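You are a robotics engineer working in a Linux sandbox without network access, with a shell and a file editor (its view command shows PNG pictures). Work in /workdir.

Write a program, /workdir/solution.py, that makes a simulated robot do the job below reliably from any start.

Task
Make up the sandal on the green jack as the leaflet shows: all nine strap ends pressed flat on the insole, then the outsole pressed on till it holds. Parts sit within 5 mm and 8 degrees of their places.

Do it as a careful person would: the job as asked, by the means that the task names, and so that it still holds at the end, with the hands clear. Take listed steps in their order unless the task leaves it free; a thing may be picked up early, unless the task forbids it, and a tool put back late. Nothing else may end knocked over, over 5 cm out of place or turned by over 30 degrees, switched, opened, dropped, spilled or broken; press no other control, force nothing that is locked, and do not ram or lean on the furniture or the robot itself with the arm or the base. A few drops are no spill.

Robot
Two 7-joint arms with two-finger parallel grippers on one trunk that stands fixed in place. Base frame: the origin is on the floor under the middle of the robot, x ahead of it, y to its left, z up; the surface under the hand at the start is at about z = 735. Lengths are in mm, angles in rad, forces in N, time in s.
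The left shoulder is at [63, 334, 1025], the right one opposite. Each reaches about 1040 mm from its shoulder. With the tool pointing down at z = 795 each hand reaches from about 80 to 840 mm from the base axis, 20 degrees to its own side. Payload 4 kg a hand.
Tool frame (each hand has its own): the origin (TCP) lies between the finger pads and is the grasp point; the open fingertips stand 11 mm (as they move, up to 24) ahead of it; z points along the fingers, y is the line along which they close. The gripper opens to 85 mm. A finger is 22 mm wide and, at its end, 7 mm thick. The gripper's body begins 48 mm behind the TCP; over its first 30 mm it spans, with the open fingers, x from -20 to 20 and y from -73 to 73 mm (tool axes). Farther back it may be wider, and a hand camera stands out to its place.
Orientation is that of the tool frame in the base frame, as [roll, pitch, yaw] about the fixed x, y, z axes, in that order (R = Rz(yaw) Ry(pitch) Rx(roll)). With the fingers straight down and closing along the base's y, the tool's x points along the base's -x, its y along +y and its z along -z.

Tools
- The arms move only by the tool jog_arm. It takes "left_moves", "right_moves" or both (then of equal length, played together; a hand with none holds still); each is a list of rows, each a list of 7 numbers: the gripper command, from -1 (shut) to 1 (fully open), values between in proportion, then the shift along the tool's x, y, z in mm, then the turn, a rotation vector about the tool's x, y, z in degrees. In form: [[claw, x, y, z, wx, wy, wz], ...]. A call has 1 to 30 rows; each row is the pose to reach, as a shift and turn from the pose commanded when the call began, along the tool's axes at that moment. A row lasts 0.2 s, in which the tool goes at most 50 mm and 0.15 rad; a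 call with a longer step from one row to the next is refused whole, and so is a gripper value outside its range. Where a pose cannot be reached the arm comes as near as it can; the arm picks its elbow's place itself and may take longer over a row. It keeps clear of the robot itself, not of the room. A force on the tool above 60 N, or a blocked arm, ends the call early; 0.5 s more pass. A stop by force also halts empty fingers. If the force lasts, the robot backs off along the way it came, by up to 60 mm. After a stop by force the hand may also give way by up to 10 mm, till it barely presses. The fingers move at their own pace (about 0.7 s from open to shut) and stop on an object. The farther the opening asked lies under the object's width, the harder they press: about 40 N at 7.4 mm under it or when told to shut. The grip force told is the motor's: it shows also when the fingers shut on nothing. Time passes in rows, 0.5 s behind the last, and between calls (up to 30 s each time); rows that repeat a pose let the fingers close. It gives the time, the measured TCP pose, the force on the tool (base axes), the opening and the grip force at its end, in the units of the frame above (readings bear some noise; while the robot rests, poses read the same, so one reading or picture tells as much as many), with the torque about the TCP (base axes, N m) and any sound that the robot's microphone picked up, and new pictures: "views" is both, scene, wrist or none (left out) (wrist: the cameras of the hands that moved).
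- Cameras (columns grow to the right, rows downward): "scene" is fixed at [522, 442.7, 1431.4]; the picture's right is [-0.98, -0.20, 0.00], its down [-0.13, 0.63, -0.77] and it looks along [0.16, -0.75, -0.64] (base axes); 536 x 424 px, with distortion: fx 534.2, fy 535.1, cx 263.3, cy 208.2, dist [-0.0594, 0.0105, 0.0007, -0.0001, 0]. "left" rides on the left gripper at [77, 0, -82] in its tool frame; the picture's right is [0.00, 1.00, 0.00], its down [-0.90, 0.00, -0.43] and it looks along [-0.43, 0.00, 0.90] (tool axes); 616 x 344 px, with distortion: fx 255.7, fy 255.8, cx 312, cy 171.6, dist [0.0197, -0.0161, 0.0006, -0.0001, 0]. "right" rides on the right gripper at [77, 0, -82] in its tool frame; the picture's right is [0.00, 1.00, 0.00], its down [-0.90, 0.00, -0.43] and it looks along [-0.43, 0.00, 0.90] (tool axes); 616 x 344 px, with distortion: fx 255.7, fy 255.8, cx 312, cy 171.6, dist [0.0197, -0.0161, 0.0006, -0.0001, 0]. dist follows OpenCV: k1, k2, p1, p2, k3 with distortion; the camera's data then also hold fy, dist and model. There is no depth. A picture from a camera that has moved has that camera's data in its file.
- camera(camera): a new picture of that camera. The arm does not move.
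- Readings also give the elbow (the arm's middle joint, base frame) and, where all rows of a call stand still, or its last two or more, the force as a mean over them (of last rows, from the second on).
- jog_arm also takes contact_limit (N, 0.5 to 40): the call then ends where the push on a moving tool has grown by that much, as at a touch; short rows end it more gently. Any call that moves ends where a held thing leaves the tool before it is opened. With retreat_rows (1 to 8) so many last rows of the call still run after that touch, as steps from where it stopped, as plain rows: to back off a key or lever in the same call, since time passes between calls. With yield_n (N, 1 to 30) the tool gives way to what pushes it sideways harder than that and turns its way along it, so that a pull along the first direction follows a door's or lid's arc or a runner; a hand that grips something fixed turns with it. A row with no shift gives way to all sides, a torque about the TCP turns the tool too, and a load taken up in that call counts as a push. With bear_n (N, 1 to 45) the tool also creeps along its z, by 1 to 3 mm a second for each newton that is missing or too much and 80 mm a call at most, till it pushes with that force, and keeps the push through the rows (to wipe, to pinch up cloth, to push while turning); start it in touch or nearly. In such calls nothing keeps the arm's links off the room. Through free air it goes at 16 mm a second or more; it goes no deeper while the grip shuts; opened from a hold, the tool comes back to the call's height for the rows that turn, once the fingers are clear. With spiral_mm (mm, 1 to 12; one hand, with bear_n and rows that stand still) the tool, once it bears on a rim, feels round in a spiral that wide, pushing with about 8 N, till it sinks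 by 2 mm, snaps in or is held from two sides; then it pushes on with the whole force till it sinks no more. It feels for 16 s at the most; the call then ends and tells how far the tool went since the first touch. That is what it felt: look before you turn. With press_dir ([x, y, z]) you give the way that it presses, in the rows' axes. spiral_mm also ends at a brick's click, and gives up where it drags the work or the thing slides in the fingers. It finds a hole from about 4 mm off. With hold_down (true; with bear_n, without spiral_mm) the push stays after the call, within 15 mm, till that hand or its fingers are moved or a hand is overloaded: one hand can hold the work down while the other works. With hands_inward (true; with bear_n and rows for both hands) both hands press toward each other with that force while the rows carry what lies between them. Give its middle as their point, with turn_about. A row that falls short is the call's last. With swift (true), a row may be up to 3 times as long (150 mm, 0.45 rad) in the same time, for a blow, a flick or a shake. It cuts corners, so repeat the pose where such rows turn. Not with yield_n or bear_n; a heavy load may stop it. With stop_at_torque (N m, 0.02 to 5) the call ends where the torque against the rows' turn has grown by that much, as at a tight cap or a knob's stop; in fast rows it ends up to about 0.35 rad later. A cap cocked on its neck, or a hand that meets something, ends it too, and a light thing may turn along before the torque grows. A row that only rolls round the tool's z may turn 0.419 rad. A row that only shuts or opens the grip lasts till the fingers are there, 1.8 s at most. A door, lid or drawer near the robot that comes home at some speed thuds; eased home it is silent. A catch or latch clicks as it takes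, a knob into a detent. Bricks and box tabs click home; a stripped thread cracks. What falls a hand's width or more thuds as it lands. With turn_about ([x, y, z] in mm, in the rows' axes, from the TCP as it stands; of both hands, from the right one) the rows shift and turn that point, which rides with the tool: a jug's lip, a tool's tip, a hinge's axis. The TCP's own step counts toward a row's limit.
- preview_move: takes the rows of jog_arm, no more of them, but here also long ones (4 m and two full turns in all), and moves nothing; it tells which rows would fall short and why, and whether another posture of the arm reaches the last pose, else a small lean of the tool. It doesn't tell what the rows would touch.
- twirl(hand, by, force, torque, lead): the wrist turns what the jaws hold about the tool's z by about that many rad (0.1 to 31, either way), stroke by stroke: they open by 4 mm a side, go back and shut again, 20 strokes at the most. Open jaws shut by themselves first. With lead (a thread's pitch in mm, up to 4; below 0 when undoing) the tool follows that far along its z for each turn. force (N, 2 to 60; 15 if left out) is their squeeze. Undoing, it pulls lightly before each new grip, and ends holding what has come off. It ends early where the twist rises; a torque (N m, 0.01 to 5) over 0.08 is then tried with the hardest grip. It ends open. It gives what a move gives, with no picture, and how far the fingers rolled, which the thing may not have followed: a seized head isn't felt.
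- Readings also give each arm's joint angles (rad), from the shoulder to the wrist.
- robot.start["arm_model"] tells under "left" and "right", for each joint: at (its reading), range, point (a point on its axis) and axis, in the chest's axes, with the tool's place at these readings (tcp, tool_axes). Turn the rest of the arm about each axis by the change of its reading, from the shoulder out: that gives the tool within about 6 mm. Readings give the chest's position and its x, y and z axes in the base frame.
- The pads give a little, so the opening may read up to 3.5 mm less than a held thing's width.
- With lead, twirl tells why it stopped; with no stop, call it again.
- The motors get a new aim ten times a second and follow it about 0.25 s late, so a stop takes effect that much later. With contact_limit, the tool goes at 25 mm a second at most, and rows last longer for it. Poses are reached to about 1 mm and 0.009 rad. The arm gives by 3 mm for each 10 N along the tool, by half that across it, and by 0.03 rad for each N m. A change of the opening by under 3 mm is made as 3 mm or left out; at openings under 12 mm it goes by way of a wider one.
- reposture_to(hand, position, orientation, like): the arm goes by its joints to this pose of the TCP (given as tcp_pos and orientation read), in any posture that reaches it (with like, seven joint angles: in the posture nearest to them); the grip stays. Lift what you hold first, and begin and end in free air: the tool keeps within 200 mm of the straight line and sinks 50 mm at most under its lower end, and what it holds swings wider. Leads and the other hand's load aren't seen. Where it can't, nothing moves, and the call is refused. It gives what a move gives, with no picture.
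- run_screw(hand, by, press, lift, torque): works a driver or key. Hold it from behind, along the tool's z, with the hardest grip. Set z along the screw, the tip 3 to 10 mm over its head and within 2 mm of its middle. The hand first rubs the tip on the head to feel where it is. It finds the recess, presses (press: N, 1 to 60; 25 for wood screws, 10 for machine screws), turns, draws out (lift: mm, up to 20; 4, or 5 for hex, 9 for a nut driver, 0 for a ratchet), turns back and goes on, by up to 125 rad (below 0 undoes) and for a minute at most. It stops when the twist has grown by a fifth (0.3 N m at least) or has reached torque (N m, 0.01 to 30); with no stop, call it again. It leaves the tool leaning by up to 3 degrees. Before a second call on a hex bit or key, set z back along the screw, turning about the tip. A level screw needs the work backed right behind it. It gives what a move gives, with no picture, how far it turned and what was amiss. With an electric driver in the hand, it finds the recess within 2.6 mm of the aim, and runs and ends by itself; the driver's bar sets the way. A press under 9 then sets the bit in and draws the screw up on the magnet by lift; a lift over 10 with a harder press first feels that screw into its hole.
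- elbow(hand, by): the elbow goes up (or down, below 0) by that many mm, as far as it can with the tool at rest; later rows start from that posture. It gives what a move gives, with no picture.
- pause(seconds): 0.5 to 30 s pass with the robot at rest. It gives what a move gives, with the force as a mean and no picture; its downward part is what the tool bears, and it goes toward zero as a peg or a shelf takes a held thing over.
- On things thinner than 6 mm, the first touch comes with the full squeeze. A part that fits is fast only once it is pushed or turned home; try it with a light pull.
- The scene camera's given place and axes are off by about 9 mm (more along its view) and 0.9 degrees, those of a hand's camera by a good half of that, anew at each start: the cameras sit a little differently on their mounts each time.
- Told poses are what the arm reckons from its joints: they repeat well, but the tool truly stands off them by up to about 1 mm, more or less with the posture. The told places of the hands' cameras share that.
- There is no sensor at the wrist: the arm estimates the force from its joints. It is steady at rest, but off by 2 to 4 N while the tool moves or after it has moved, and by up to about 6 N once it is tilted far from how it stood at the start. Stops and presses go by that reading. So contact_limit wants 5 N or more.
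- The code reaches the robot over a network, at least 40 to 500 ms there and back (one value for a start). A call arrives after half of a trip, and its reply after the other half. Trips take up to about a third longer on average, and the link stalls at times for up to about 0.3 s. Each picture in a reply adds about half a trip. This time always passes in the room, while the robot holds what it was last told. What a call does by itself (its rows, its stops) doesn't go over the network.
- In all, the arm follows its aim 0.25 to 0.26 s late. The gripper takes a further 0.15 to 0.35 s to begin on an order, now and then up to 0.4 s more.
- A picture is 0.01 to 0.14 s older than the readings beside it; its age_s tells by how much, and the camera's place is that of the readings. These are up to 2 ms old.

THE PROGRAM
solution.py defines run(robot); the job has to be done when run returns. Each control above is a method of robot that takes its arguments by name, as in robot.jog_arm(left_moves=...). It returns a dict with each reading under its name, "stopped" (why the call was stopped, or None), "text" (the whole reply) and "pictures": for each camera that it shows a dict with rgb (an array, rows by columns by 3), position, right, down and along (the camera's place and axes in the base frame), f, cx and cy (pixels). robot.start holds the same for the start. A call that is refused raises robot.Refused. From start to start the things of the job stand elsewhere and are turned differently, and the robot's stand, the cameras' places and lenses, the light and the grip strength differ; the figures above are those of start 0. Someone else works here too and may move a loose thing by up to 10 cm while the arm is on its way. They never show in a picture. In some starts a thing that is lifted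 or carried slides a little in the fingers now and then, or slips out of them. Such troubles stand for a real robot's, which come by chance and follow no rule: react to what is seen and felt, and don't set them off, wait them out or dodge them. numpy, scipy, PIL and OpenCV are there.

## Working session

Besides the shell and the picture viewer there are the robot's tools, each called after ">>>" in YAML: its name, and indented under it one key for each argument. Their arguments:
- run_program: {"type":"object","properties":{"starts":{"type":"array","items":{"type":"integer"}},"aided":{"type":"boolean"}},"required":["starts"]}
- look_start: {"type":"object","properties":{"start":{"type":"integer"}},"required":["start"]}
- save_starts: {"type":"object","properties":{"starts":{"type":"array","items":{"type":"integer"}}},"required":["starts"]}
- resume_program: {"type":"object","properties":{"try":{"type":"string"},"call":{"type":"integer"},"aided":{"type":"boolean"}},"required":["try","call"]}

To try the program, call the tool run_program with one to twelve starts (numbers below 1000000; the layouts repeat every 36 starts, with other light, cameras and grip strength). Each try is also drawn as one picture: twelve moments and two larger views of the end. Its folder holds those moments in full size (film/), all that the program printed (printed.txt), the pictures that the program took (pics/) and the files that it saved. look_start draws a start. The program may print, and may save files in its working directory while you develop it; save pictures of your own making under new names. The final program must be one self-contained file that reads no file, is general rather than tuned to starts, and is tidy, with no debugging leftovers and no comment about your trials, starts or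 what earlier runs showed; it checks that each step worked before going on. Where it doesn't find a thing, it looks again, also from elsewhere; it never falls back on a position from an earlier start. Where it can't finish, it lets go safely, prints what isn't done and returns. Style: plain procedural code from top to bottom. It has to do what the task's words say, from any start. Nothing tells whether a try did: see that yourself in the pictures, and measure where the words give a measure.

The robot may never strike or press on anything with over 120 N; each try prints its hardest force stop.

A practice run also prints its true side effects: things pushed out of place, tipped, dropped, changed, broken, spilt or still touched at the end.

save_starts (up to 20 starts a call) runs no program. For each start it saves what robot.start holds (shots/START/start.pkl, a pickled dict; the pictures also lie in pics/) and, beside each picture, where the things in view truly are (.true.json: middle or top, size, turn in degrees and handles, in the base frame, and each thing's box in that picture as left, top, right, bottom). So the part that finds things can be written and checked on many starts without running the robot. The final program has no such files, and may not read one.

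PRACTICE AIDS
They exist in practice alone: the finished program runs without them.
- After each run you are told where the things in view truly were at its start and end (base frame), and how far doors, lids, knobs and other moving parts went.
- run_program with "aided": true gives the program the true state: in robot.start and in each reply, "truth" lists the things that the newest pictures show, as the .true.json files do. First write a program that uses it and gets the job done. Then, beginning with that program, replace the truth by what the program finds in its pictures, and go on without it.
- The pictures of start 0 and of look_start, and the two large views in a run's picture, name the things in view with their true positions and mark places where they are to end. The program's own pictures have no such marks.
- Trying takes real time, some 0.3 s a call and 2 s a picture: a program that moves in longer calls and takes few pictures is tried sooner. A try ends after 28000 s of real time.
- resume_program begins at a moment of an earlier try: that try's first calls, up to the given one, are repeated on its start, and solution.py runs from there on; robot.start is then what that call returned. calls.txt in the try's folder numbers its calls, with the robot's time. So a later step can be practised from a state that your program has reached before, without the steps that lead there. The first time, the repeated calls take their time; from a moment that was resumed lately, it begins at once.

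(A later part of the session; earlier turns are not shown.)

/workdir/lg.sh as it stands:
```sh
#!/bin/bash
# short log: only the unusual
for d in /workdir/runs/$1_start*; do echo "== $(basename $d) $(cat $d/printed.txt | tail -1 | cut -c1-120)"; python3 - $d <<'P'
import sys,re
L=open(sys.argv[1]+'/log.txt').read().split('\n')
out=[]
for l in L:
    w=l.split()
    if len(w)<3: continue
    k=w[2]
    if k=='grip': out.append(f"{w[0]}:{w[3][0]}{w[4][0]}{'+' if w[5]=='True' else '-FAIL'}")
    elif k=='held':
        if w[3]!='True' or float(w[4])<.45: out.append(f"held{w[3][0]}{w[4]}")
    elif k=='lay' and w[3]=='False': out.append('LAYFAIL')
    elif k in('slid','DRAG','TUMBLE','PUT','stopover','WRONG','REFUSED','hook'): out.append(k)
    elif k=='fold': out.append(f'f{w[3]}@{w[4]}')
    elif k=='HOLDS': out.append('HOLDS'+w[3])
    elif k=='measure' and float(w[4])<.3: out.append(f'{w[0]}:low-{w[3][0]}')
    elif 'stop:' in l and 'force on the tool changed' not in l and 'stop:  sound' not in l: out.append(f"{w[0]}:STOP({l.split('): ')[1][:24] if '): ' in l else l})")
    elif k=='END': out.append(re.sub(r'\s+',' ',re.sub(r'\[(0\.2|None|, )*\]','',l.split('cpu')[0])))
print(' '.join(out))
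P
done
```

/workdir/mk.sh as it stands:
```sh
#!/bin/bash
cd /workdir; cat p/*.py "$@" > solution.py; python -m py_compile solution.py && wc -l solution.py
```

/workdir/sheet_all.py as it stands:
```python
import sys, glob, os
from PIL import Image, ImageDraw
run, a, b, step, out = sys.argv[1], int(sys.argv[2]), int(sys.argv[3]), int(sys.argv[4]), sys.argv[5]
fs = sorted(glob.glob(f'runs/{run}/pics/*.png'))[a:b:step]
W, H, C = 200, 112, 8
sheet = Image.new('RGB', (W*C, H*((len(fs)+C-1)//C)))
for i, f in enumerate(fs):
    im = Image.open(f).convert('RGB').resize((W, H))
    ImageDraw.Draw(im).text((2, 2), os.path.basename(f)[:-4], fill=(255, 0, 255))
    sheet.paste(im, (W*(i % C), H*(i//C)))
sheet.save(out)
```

>>> run_program:
  starts: [5016,5040,5043,5050]
  aided: true

```text
start 5016: the program ran to its end; ended at 615 s after 310 calls; force stops 0; side effects: none; picture: runs/061_start5016/film.png
truly, at the start (base frame, mm): moulded upper middle [460.0, 81.0, 770.0], turned 75.0 degrees; drilled last middle [598.0, -244.0, 786.0], turned -15.0 degrees; cemented insole middle [768.0, -270.0, 749.0], turned -64.0 degrees; filled outsole middle [742.0, -22.0, 742.0], turned -68.0 degrees; ninth strap end middle [434.0, 95.0, 822.0], turned to 125.0 degrees (shut 0.0, open 125.0); eighth strap end middle [495.0, 74.0, 816.0], turned to 125.0 degrees (shut 0.0, open 125.0); first strap end middle [436.0, 124.0, 799.0], turned to 125.0 degrees (shut 0.0, open 125.0); second strap end middle [441.0, 141.0, 785.0], turned to 125.0 degrees (shut 0.0, open 125.0); seventh strap end middle [507.0, 106.0, 788.0], turned to 125.0 degrees (shut 0.0, open 125.0); third strap end middle [450.0, 159.0, 770.0], turned to 125.0 degrees (shut 0.0, open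 125.0); sixth strap end middle [508.0, 126.0, 774.0], turned to 125.0 degrees (shut 0.0, open 125.0); peg block middle [576.0, -239.0, 753.0], turned -15.0 degrees; fifth strap end middle [499.0, 147.0, 762.0], turned to 125.0 degrees (shut 0.0, open 125.0); fourth strap end middle [477.0, 166.0, 756.0], turned to 125.0 degrees (shut 0.0, open 125.0); left footbed middle [603.0, -418.0, 750.0], turned 3.0 degrees; rib rest middle [602.0, -418.0, 741.0], turned 3.0 degrees
truly, at the end (base frame, mm): moulded upper middle [623.0, -119.0, 819.0], turned 3.0 degrees; drilled last middle [622.0, -116.0, 816.0], turned 3.0 degrees; cemented insole middle [622.0, -116.0, 850.0], turned 3.0 degrees; filled outsole middle [622.0, -116.0, 860.0], turned 3.0 degrees; left tread sole middle [608.0, -518.0, 742.0], turned 3.0 degrees; polishing cloth middle [555.0, 319.0, 755.0], its own corners [[527.0, 436.0, 738.0], [552.0, 336.0, 736.0], [651.0, 217.0, 736.0], [507.0, 357.0, 748.0]], 20% lying open; left footbed middle [603.0, -418.0, 750.0], turned 3.0 degrees; rib rest middle [602.0, -418.0, 741.0], turned 3.0 degrees; wax stick middle [679.0, 527.0, 764.0], turned -87.0 degrees
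truly, parts that move: ninth strap end turns from 0 (shut) to 125 (open) degrees: 125 at the start, 0 to 125 on the way, 0.2 at the end; eighth strap end turns from 0 (shut) to 125 (open) degrees: 125 at the start, -0.1 to 125 on the way, 0.2 at the end; first strap end turns from 0 (shut) to 125 (open) degrees: 125 at the start, -0.5 to 125 on the way, 0.2 at the end; second strap end turns from 0 (shut) to 125 (open) degrees: 125 at the start, -0.4 to 125 on the way, 0.2 at the end; seventh strap end turns from 0 (shut) to 125 (open) degrees: 125 at the start, -0 to 125 on the way, 0.2 at the end; third strap end turns from 0 (shut) to 125 (open) degrees: 125 at the start, -0.6 to 125 on the way, 0.2 at the end; sixth strap end turns from 0 (shut) to 125 (open) degrees: 125 at the start, -0.8 to 125 on the way, 0.2 at the end; fifth strap end turns from 0 (shut) to 125 (open) degrees: 125 at the start, -0.9 to 125 on the way, 0.2 at the end
The sandal is made up.

start 5040: the program ran to its end; ended at 537 s after 307 calls; force stops 0; side effects: none; picture: runs/061_start5040/film.png
truly, at the start (base frame, mm): moulded upper middle [567.0, -36.0, 769.0], turned -157.0 degrees; drilled last middle [536.0, -341.0, 786.0], turned -38.0 degrees; cemented insole middle [759.0, -328.0, 749.0], turned -123.0 degrees; filled outsole middle [824.0, -131.0, 742.0], turned 102.0 degrees; eighth strap end middle [580.0, 2.0, 811.0], turned to 125.0 degrees (shut 0.0, open 125.0); seventh strap end middle [538.0, -10.0, 810.0], turned to 125.0 degrees (shut 0.0, open 125.0); sixth strap end middle [517.0, -24.0, 810.0], turned to 125.0 degrees (shut 0.0, open 125.0); fifth strap end middle [503.0, -45.0, 810.0], turned to 125.0 degrees (shut 0.0, open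 125.0); ninth strap end middle [604.0, -57.0, 811.0], turned to 125.0 degrees (shut 0.0, open 125.0); first strap end middle [573.0, -75.0, 810.0], turned to 125.0 degrees (shut 0.0, open 125.0); fourth strap end middle [500.0, -75.0, 810.0], turned to 125.0 degrees (shut 0.0, open 125.0); second strap end middle [551.0, -84.0, 810.0], turned to 125.0 degrees (shut 0.0, open 125.0); third strap end middle [527.0, -90.0, 810.0], turned to 125.0 degrees (shut 0.0, open 125.0); peg block middle [517.0, -327.0, 753.0], turned -38.0 degrees; left footbed middle [593.0, -507.0, 750.0], turned -6.0 degrees; rib rest middle [593.0, -507.0, 741.0], turned -6.0 degrees
truly, at the end (base frame, mm): moulded upper middle [661.0, -214.0, 819.0], turned -6.0 degrees; drilled last middle [659.0, -211.0, 816.0], turned -6.0 degrees; cemented insole middle [660.0, -212.0, 850.0], turned -6.0 degrees; filled outsole middle [660.0, -212.0, 860.0], turned -6.0 degrees; peg block middle [517.0, -327.0, 753.0], turned -38.0 degrees; left footbed middle [593.0, -507.0, 750.0], turned -6.0 degrees; left tread sole middle [583.0, -607.0, 742.0], turned -6.0 degrees
truly, parts that move: eighth strap end turns from 0 (shut) to 125 (open) degrees: 125 at the start, -0.6 to 125 on the way, 0.2 at the end; seventh strap end turns from 0 (shut) to 125 (open) degrees: 125 at the start, -0.4 to 125 on the way, 0.2 at the end; sixth strap end turns from 0 (shut) to 125 (open) degrees: 125 at the start, -0.6 to 125 on the way, 0.2 at the end; fifth strap end turns from 0 (shut) to 125 (open) degrees: 125 at the start, -0.6 to 125 on the way, 0.2 at the end; ninth strap end turns from 0 (shut) to 125 (open) degrees: 125 at the start, -0 to 125 on the way, 0.2 at the end; first strap end turns from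 0 (shut) to 125 (open) degrees: 125 at the start, -0.4 to 125 on the way, 0.2 at the end; fourth strap end turns from 0 (shut) to 125 (open) degrees: 125 at the start, -0.4 to 125 on the way, 0.2 at the end; second strap end turns from 0 (shut) to 125 (open) degrees: 125 at the start, -0.5 to 125 on the way, 0.2 at the end
The sandal is made up.

start 5043: the program ran to its end; ended at 605 s after 307 calls; force stops 0; side effects: none; picture: runs/061_start5043/film.png
truly, at the start (base frame, mm): moulded upper middle [444.0, -80.0, 769.0], turned -15.0 degrees; drilled last middle [531.0, -241.0, 786.0], turned 23.0 degrees; cemented insole middle [741.0, -267.0, 749.0], turned -51.0 degrees; filled outsole middle [785.0, -11.0, 742.0], turned 94.0 degrees; ninth strap end middle [428.0, -41.0, 811.0], turned to 125.0 degrees (shut 0.0, open 125.0); first strap end middle [464.0, -46.0, 810.0], turned to 125.0 degrees (shut 0.0, open 125.0); second strap end middle [486.0, -52.0, 810.0], turned to 125.0 degrees (shut 0.0, open 125.0); third strap end middle [509.0, -63.0, 810.0], turned to 125.0 degrees (shut 0.0, open 125.0); fourth strap end middle [521.0, -91.0, 810.0], turned to 125.0 degrees (shut 0.0, open 125.0); eighth strap end middle [411.0, -103.0, 811.0], turned to 125.0 degrees (shut 0.0, open 125.0); seventh strap end middle [451.0, -119.0, 810.0], turned to 125.0 degrees (shut 0.0, open 125.0); fifth strap end middle [500.0, -113.0, 810.0], turned to 125.0 degrees (shut 0.0, open 125.0); sixth strap end middle [476.0, -121.0, 810.0], turned to 125.0 degrees (shut 0.0, open 125.0); toe rest middle [507.0, -5.0, 753.0], turned 18.0 degrees; left footbed middle [616.0, -412.0, 750.0], turned 6.0 degrees; peg block middle [510.0,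 -251.0, 753.0], turned 23.0 degrees
truly, at the end (base frame, mm): moulded upper middle [624.0, -112.0, 819.0], turned 5.0 degrees; drilled last middle [623.0, -110.0, 816.0], turned 5.0 degrees; cemented insole middle [623.0, -111.0, 850.0], turned 4.0 degrees; filled outsole middle [623.0, -111.0, 860.0], turned 4.0 degrees; left tread sole middle [626.0, -511.0, 742.0], turned 6.0 degrees; left footbed middle [616.0, -412.0, 750.0], turned 6.0 degrees; rib rest middle [616.0, -412.0, 741.0], turned 6.0 degrees; peg block middle [510.0, -251.0, 753.0], turned 23.0 degrees; medium punch middle [393.0, 842.0, 765.0], turned -84.0 degrees; punch rack middle [326.0, 856.0, 746.0], turned -84.0 degrees
truly, parts that move: ninth strap end turns from 0 (shut) to 125 (open) degrees: 125 at the start, -0.1 to 125 on the way, 0.2 at the end; first strap end turns from 0 (shut) to 125 (open) degrees: 125 at the start, -0.4 to 125 on the way, 0.2 at the end; second strap end turns from 0 (shut) to 125 (open) degrees: 125 at the start, -0.2 to 125 on the way, 0.2 at the end; third strap end turns from 0 (shut) to 125 (open) degrees: 125 at the start, -0.6 to 125 on the way, 0.2 at the end; fourth strap end turns from 0 (shut) to 125 (open) degrees: 125 at the start, -0.5 to 125 on the way, 0.2 at the end; eighth strap end turns from 0 (shut) to 125 (open) degrees: 125 at the start, -0.3 to 125 on the way, 0.2 at the end; seventh strap end turns from 0 (shut) to 125 (open) degrees: 125 at the start, -0.4 to 125 on the way, 0.2 at the end; fifth strap end turns from 0 (shut) to 125 (open) degrees: 125 at the start, -0.6 to 125 on the way, 0.2 at the end
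The sandal is made up.

start 5050: the program ran to its end; ended at 655 s after 309 calls; force stops 0; side effects: none; picture: runs/061_start5050/film.png
truly, at the start (base frame, mm): moulded upper middle [437.0, -59.0, 769.0], turned -136.0 degrees; drilled last middle [599.0, -289.0, 786.0], turned 29.0 degrees; cemented insole middle [790.0, -203.0, 749.0], turned -94.0 degrees; filled outsole middle [696.0, -8.0, 742.0], turned 101.0 degrees; ninth strap end middle [443.0, -70.0, 827.0], turned to 125.0 degrees (shut 0.0, open 125.0); eighth strap end middle [412.0, -19.0, 803.0], turned to 125.0 degrees (shut 0.0, open 125.0); first strap end middle [423.0, -96.0, 809.0], turned to 125.0 degrees (shut 0.0, open 125.0); toe rest middle [550.0, -37.0, 753.0], turned 4.0 degrees; seventh strap end middle [385.0, -42.0, 778.0], turned to 125.0 degrees (shut 0.0, open 125.0); second strap end middle [409.0, -110.0, 797.0], turned to 125.0 degrees (shut 0.0, open 125.0); polishing cloth middle [554.0, 278.0, 755.0], its own corners [[524.0, 394.0, 738.0], [551.0, 295.0, 736.0], [652.0, 177.0, 736.0], [505.0, 314.0, 748.0]], 20% lying open; sixth strap end middle [372.0, -60.0, 767.0], turned to 125.0 degrees (shut 0.0, open 125.0); third strap end middle [392.0, -121.0, 782.0], turned to 125.0 degrees (shut 0.0, open 125.0); fifth strap end middle [365.0, -83.0, 761.0], turned to 125.0 degrees (shut 0.0, open 125.0); fourth strap end middle [369.0, -113.0, 764.0], turned to 125.0 degrees (shut 0.0, open 125.0); left footbed middle [614.0, -459.0, 750.0], turned 4.0 degrees
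truly, at the end (base frame, mm): moulded upper middle [632.0, -159.0, 820.0], turned 4.0 degrees; drilled last middle [629.0, -157.0, 816.0], turned 4.0 degrees; cemented insole middle [630.0, -157.0, 850.0], turned 4.0 degrees; filled outsole middle [630.0, -157.0, 860.0], turned 5.0 degrees; left footbed middle [614.0, -459.0, 750.0], turned 4.0 degrees; rib rest middle [613.0, -459.0, 741.0], turned 4.0 degrees; left tread sole middle [621.0, -559.0, 742.0], turned 4.0 degrees; punch rack middle [361.0, 817.0, 746.0], turned -86.0 degrees; peg block middle [580.0, -300.0, 753.0], turned 29.0 degrees; wax stick middle [674.0, 487.0, 764.0], turned -86.0 degrees; cream jar middle [669.0, 557.0, 755.0], turned 94.0 degrees; shoe brush middle [663.0, 657.0, 752.0], turned -86.0 degrees
truly, parts that move: ninth strap end turns from 0 (shut) to 125 (open) degrees: 125 at the start, -0.5 to 125.1 on the way, 0.2 at the end; eighth strap end turns from 0 (shut) to 125 (open) degrees: 125 at the start, -0.6 to 125 on the way, 0.2 at the end; first strap end turns from 0 (shut) to 125 (open) degrees: 125 at the start, -0.7 to 125 on the way, 0.2 at the end; seventh strap end turns from 0 (shut) to 125 (open) degrees: 125 at the start, -0.5 to 125 on the way, 0.2 at the end; second strap end turns from 0 (shut) to 125 (open) degrees: 125 at the start, -0.4 to 125 on the way, 0.2 at the end; sixth strap end turns from 0 (shut) to 125 (open) degrees: 125 at the start, -0.6 to 125 on the way, 0.1 at the end; third strap end turns from 0 (shut) to 125 (open) degrees: 125 at the start, -0.3 to 125 on the way, 0.2 at the end; fifth strap end turns from 0 (shut) to 125 (open) degrees: 125 at the start, -0.5 to 125 on the way, 0.1 at the end
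The sandal is made up.
```

```bash
cd /workdir && ./mk.sh && cmp solution.py final_057.py && ./lg.sh 061; grep -h GAP runs/061_start*/log.txt | cut -c1-260
```

```text
1595 solution.py
== 061_start5016 The sandal is made up.
59:ul+ 94:lr+ 128:ir+ 230:ir+ slid 260:ol+ 301:ol+ HOLDSTrue 310 614s END u[ 6.5 -2. 84.7 0. ] l[ 5.7 1. 81.7 0. ] i[ 5.7 1. 115.7 0. ] o[ 5.7 1. 125.7 0. ] 
== 061_start5040 The sandal is made up.
stopover 58:ur+ 93:lr+ 129:ir+ 230:ir+ slid stopover 257:or+ 298:or+ HOLDSTrue 307 537s END u[ 7.9 -1.5 84.7 -0. ] l[ 5.6 1.3 81.7 -0. ] i[ 6.7 0.4 115.7 -0. ] o[ 6.7 0.4 125.7 -0. ] 
== 061_start5043 The sandal is made up.
60:ur+ 94:lr+ 129:ir+ 224:low-i 229:ir+ slid 239:low-i 256:or+ 298:or+ HOLDSTrue 307 605s END u[ 7.9 -1.9 84.7 -0.6] l[ 7.1 0.2 81.7 -0.6] i[ 7. -0.8 115.7 -1.6] o[ 7. -0.8 125.7 -1.6] 
== 061_start5050 The sandal is made up.
60:ur+ 97:lr+ 132:ir+ 230:ir+ slid 259:or+ 300:or+ HOLDSTrue 309 655s END u[ 8.4 -2.3 85.7 0.3] l[ 5.6 -0.1 81.7 0.3] i[ 6.6 -0.1 115.7 0.3] o[ 6.6 -0.1 125.7 1.3] 
282 544s GAP before shift 0.2 seen 0.13 true 0.52 off [ 0.7 -0.1  0.9  0.2] o/i [ 0.7  0.6 11.5  0.3 -0.2 -0.1] uerr err [-0.4  0.8 -0.3  0.1 -0.4 -0.2] tilt 0 oerr err [-1.   0.4 -0.2 -0.1 -0.1 -0. ] tilt 0
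281 486s GAP before shift 0.2 seen 0.73 true 0.64 off [-0.1  0.5  0.9  0.4] o/i [-0.2  0.  11.3  0.1 -0.2 -0.3] uerr err [-0.9  0.7  0.  -0.2  0.1  0.4] tilt 0 oerr err [-0.3  0.8 -0.3  0.2  0.   0.2] tilt 0
279 544s GAP before shift 0.2 seen 0.44 true 1.01 off [0.5 0.3 0.8 0.2] o/i [ 0.5 -0.4 11.2 -0.1 -0.1 -0.1] uerr err [-0.2  0.6 -0.4  0.6 -0.4  0.4] tilt 1 oerr err [-0.5 -0.4 -0.4 -0.2 -0.   0.2] tilt 0
282 590s GAP before shift 0.2 seen 0.78 true 0.70 off [0.3 0.5 0.6 1.2] o/i [ 0.2  0.3 11.3 -0.  -0.5  0.5] uerr err [ 0.2  1.2 -0.5  0.3  0.1  0.1] tilt 0 oerr err [-0.2  0.8 -0.6  1.1 -0.  -0.2] tilt 0
```

```bash
cd /workdir && ls runs/057_start5016/pics/*.png | sed 's/.*\///' | tr '\n' ' ' | cut -c380-900; cat > solution.py <<'E'
def run(robot):
    s = robot.start
    print(s.get("stopped"), {k: s[k] for k in s if k.startswith("right_") and k[6:] in ("tcp_pos", "orientation", "force", "finger_gap", "grasp_force")}, s.get("sound"))
E
```

```text
_left.png 088_left.png 098_left.png 100_left.png 102_left.png 106_right.png 108_right.png 110_right.png 113_right.png 125_right.png 127_right.png 129_right.png 132_right.png 134_right.png 136_right.png 138_right.png 152_right.png 154_right.png 156_right.png 159_right.png 161_right.png 163_right.png 165_right.png 167_right.png 170_right.png 172_right.png 182_right.png 184_right.png 187_right.png 198_right.png 201_right.png 203_right.png 205_right.png 207_right.png 209_right.png 211_right.png 222_right.png 225_right.p
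```

>>> resume_program:
  try: "057_start5016"
  call: 117

```text
start 5016: the program ran to its end; ended at 272 s after 0 calls; force stops 0; side effects: jack last is still touched; picture: runs/062_start5016/film.png
truly, at the start (base frame, mm): moulded upper middle [460.0, 81.0, 770.0], turned 75.0 degrees; drilled last middle [598.0, -244.0, 786.0], turned -15.0 degrees; cemented insole middle [768.0, -270.0, 749.0], turned -64.0 degrees; filled outsole middle [742.0, -22.0, 742.0], turned -68.0 degrees; ninth strap end middle [434.0, 95.0, 822.0], turned to 125.0 degrees (shut 0.0, open 125.0); eighth strap end middle [495.0, 74.0, 816.0], turned to 125.0 degrees (shut 0.0, open 125.0); first strap end middle [436.0, 124.0, 799.0], turned to 125.0 degrees (shut 0.0, open 125.0); second strap end middle [441.0, 141.0, 785.0], turned to 125.0 degrees (shut 0.0, open 125.0); seventh strap end middle [507.0, 106.0, 788.0], turned to 125.0 degrees (shut 0.0, open 125.0); third strap end middle [450.0, 159.0, 770.0], turned to 125.0 degrees (shut 0.0, open 125.0); sixth strap end middle [508.0, 126.0, 774.0], turned to 125.0 degrees (shut 0.0, open 125.0); peg block middle [576.0, -239.0, 753.0], turned -15.0 degrees; fifth strap end middle [499.0, 147.0, 762.0], turned to 125.0 degrees (shut 0.0, open 125.0); fourth strap end middle [477.0, 166.0, 756.0], turned to 125.0 degrees (shut 0.0, open 125.0); left footbed middle [603.0, -418.0, 750.0], turned 3.0 degrees; rib rest middle [602.0, -418.0, 741.0], turned 3.0 degrees
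truly, at the end (base frame, mm): moulded upper middle [624.0, -118.0, 819.0], turned 3.0 degrees; drilled last middle [592.0, -241.0, 787.0], turned -13.0 degrees; cemented insole middle [768.0, -270.0, 749.0], turned -64.0 degrees; filled outsole middle [742.0, -22.0, 742.0], turned -68.0 degrees; peg block middle [570.0, -237.0, 753.0], turned -15.0 degrees; eighth strap end middle [600.0, -150.0, 861.0], turned to 125.0 degrees (shut 0.0, open 125.0); seventh strap end middle [643.0, -152.0, 860.0], turned to 125.0 degrees (shut 0.0, open 125.0); sixth strap end middle [668.0, -146.0, 860.0], turned to 125.0 degrees (shut 0.0, open 125.0); ninth strap end middle [596.0, -86.0, 861.0], turned to 125.0 degrees (shut 0.0, open 125.0); fifth strap end middle [688.0, -131.0, 860.0], turned to 125.0 degrees (shut 0.0, open 125.0); first strap end middle [632.0, -79.0, 860.0], turned to 125.0 degrees (shut 0.0, open 125.0); second strap end middle [655.0, -78.0, 860.0], turned to 125.0 degrees (shut 0.0, open 125.0); fourth strap end middle [700.0, -104.0, 860.0], turned to 125.0 degrees (shut 0.0, open 125.0); third strap end middle [680.0, -81.0, 860.0], turned to 125.0 degrees (shut 0.0, open 125.0); left footbed middle [603.0, -418.0, 750.0], turned 3.0 degrees; rib rest middle [602.0, -418.0, 741.0], turned 3.0 degrees
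truly, parts that move: ninth strap end turns from 0 (shut) to 125 (open) degrees: 125 at the start, 125 to 125 on the way, 125 at the end; eighth strap end turns from 0 (shut) to 125 (open) degrees: 125 at the start, 125 to 125 on the way, 125 at the end; first strap end turns from 0 (shut) to 125 (open) degrees: 125 at the start, 125 to 125 on the way, 125 at the end; second strap end turns from 0 (shut) to 125 (open) degrees: 125 at the start, 125 to 125 on the way, 125 at the end; seventh strap end turns from 0 (shut) to 125 (open) degrees: 125 at the start, 125 to 125 on the way, 125 at the end; third strap end turns from 0 (shut) to 125 (open) degrees: 125 at the start, 125 to 125 on the way, 125 at the end; sixth strap end turns from 0 (shut) to 125 (open) degrees: 125 at the start, 125 to 125 on the way, 125 at the end; fifth strap end turns from 0 (shut) to 125 (open) degrees: 125 at the start, 125 to 125 on the way, 125 at the end
None {'right_tcp_pos': [544.6, -230.9, 819.4], 'right_orientation': [3.127, -0.017, -0.241], 'right_force': [-0.1, 0.2, 1.4], 'right_finger_gap': 45.6, 'right_grasp_force': 36.3} None
```

>>> resume_program:
  try: "057_start5016"
  call: 119

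```text
start 5016: the program ran to its end; ended at 275 s after 0 calls; force stops 0; side effects: jack last is still touched; picture: runs/063_start5016/film.png
truly, at the start (base frame, mm): moulded upper middle [460.0, 81.0, 770.0], turned 75.0 degrees; drilled last middle [598.0, -244.0, 786.0], turned -15.0 degrees; cemented insole middle [768.0, -270.0, 749.0], turned -64.0 degrees; filled outsole middle [742.0, -22.0, 742.0], turned -68.0 degrees; ninth strap end middle [434.0, 95.0, 822.0], turned to 125.0 degrees (shut 0.0, open 125.0); eighth strap end middle [495.0, 74.0, 816.0], turned to 125.0 degrees (shut 0.0, open 125.0); first strap end middle [436.0, 124.0, 799.0], turned to 125.0 degrees (shut 0.0, open 125.0); second strap end middle [441.0, 141.0, 785.0], turned to 125.0 degrees (shut 0.0, open 125.0); seventh strap end middle [507.0, 106.0, 788.0], turned to 125.0 degrees (shut 0.0, open 125.0); third strap end middle [450.0, 159.0, 770.0], turned to 125.0 degrees (shut 0.0, open 125.0); sixth strap end middle [508.0, 126.0, 774.0], turned to 125.0 degrees (shut 0.0, open 125.0); peg block middle [576.0, -239.0, 753.0], turned -15.0 degrees; fifth strap end middle [499.0, 147.0, 762.0], turned to 125.0 degrees (shut 0.0, open 125.0); fourth strap end middle [477.0, 166.0, 756.0], turned to 125.0 degrees (shut 0.0, open 125.0); left footbed middle [603.0, -418.0, 750.0], turned 3.0 degrees; rib rest middle [602.0, -418.0, 741.0], turned 3.0 degrees
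truly, at the end (base frame, mm): moulded upper middle [624.0, -118.0, 819.0], turned 3.0 degrees; drilled last middle [592.0, -241.0, 947.0], turned -13.0 degrees; cemented insole middle [768.0, -270.0, 749.0], turned -64.0 degrees; filled outsole middle [742.0, -22.0, 742.0], turned -68.0 degrees; eighth strap end middle [600.0, -150.0, 861.0], turned to 125.0 degrees (shut 0.0, open 125.0); seventh strap end middle [643.0, -152.0, 860.0], turned to 125.0 degrees (shut 0.0, open 125.0); sixth strap end middle [668.0, -146.0, 860.0], turned to 125.0 degrees (shut 0.0, open 125.0); ninth strap end middle [596.0, -86.0, 861.0], turned to 125.0 degrees (shut 0.0, open 125.0); fifth strap end middle [688.0, -131.0, 860.0], turned to 125.0 degrees (shut 0.0, open 125.0); first strap end middle [632.0, -79.0, 860.0], turned to 125.0 degrees (shut 0.0, open 125.0); second strap end middle [655.0, -78.0, 860.0], turned to 125.0 degrees (shut 0.0, open 125.0); fourth strap end middle [700.0, -104.0, 860.0], turned to 125.0 degrees (shut 0.0, open 125.0); third strap end middle [680.0, -81.0, 860.0], turned to 125.0 degrees (shut 0.0, open 125.0); peg block middle [569.0, -237.0, 753.0], turned -15.0 degrees; left footbed middle [603.0, -418.0, 750.0], turned 3.0 degrees; rib rest middle [602.0, -418.0, 741.0], turned 3.0 degrees
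truly, parts that move: ninth strap end turns from 0 (shut) to 125 (open) degrees: 125 at the start, 125 to 125 on the way, 125 at the end; eighth strap end turns from 0 (shut) to 125 (open) degrees: 125 at the start, 125 to 125 on the way, 125 at the end; first strap end turns from 0 (shut) to 125 (open) degrees: 125 at the start, 125 to 125 on the way, 125 at the end; second strap end turns from 0 (shut) to 125 (open) degrees: 125 at the start, 125 to 125 on the way, 125 at the end; seventh strap end turns from 0 (shut) to 125 (open) degrees: 125 at the start, 125 to 125 on the way, 125 at the end; third strap end turns from 0 (shut) to 125 (open) degrees: 125 at the start, 125 to 125 on the way, 125 at the end; sixth strap end turns from 0 (shut) to 125 (open) degrees: 125 at the start, 125 to 125 on the way, 125 at the end; fifth strap end turns from 0 (shut) to 125 (open) degrees: 125 at the start, 125 to 125 on the way, 125 at the end
None {'right_tcp_pos': [544.7, -231.0, 980.4], 'right_orientation': [3.126, -0.01, -0.241], 'right_force': [-0.4, 1.4, -0.1], 'right_finger_gap': 45.6, 'right_grasp_force': 36.9} None
```

```bash
cd /workdir && cp solution.py peek.py && ./mk.sh && cmp solution.py final_057.py
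```

```text
1595 solution.py
```

```bash
cd /workdir && cp peek.py solution.py; python sheet_all.py 060_start5043 60 152 1 sheet_5043.png; python sheet_all.py 060_start5040 68 178 1 sheet_5040.png; python sheet_all.py 060_start5050 70 203 1 sheet_5050.png
```

```text
(no output)
```

>>> resume_program:
  try: "057_start5016"
  call: 120

```text
start 5016: the program ran to its end; ended at 277 s after 0 calls; force stops 0; side effects: jack last is still touched; picture: runs/064_start5016/film.png
truly, at the start (base frame, mm): moulded upper middle [460.0, 81.0, 770.0], turned 75.0 degrees; drilled last middle [598.0, -244.0, 786.0], turned -15.0 degrees; cemented insole middle [768.0, -270.0, 749.0], turned -64.0 degrees; filled outsole middle [742.0, -22.0, 742.0], turned -68.0 degrees; ninth strap end middle [434.0, 95.0, 822.0], turned to 125.0 degrees (shut 0.0, open 125.0); eighth strap end middle [495.0, 74.0, 816.0], turned to 125.0 degrees (shut 0.0, open 125.0); first strap end middle [436.0, 124.0, 799.0], turned to 125.0 degrees (shut 0.0, open 125.0); second strap end middle [441.0, 141.0, 785.0], turned to 125.0 degrees (shut 0.0, open 125.0); seventh strap end middle [507.0, 106.0, 788.0], turned to 125.0 degrees (shut 0.0, open 125.0); third strap end middle [450.0, 159.0, 770.0], turned to 125.0 degrees (shut 0.0, open 125.0); sixth strap end middle [508.0, 126.0, 774.0], turned to 125.0 degrees (shut 0.0, open 125.0); peg block middle [576.0, -239.0, 753.0], turned -15.0 degrees; fifth strap end middle [499.0, 147.0, 762.0], turned to 125.0 degrees (shut 0.0, open 125.0); fourth strap end middle [477.0, 166.0, 756.0], turned to 125.0 degrees (shut 0.0, open 125.0); left footbed middle [603.0, -418.0, 750.0], turned 3.0 degrees; rib rest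 middle [602.0, -418.0, 741.0], turned 3.0 degrees
truly, at the end (base frame, mm): moulded upper middle [624.0, -118.0, 819.0], turned 3.0 degrees; drilled last middle [592.0, -241.0, 947.0], turned -13.0 degrees; cemented insole middle [768.0, -270.0, 749.0], turned -64.0 degrees; filled outsole middle [742.0, -22.0, 742.0], turned -68.0 degrees; eighth strap end middle [600.0, -150.0, 861.0], turned to 125.0 degrees (shut 0.0, open 125.0); seventh strap end middle [643.0, -152.0, 860.0], turned to 125.0 degrees (shut 0.0, open 125.0); sixth strap end middle [668.0, -146.0, 860.0], turned to 125.0 degrees (shut 0.0, open 125.0); ninth strap end middle [596.0, -86.0, 861.0], turned to 125.0 degrees (shut 0.0, open 125.0); fifth strap end middle [688.0, -131.0, 860.0], turned to 125.0 degrees (shut 0.0, open 125.0); first strap end middle [632.0, -79.0, 860.0], turned to 125.0 degrees (shut 0.0, open 125.0); second strap end middle [655.0, -78.0, 860.0], turned to 125.0 degrees (shut 0.0, open 125.0); fourth strap end middle [700.0, -104.0, 860.0], turned to 125.0 degrees (shut 0.0, open 125.0); third strap end middle [680.0, -81.0, 860.0], turned to 125.0 degrees (shut 0.0, open 125.0); peg block middle [569.0, -237.0, 753.0], turned -15.0 degrees; left footbed middle [603.0, -418.0, 750.0], turned 3.0 degrees; rib rest middle [602.0, -418.0, 741.0], turned 3.0 degrees
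truly, parts that move: ninth strap end turns from 0 (shut) to 125 (open) degrees: 125 at the start, 125 to 125 on the way, 125 at the end; eighth strap end turns from 0 (shut) to 125 (open) degrees: 125 at the start, 125 to 125 on the way, 125 at the end; first strap end turns from 0 (shut) to 125 (open) degrees: 125 at the start, 125 to 125 on the way, 125 at the end; second strap end turns from 0 (shut) to 125 (open) degrees: 125 at the start, 125 to 125 on the way, 125 at the end; seventh strap end turns from 0 (shut) to 125 (open) degrees: 125 at the start, 125 to 125 on the way, 125 at the end; third strap end turns from 0 (shut) to 125 (open) degrees: 125 at the start, 125 to 125 on the way, 125 at the end; sixth strap end turns from 0 (shut) to 125 (open) degrees: 125 at the start, 125 to 125 on the way, 125 at the end; fifth strap end turns from 0 (shut) to 125 (open) degrees: 125 at the start, 125 to 125 on the way, 125 at the end
None {'right_tcp_pos': [544.8, -231.0, 980.4], 'right_orientation': [3.127, -0.012, -0.241], 'right_force': [-0.6, 1.3, 0.0], 'right_finger_gap': 45.6, 'right_grasp_force': 36.3} None
```

```bash
cd /workdir && ./mk.sh && cmp solution.py final_057.py
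```

```text
1595 solution.py
```

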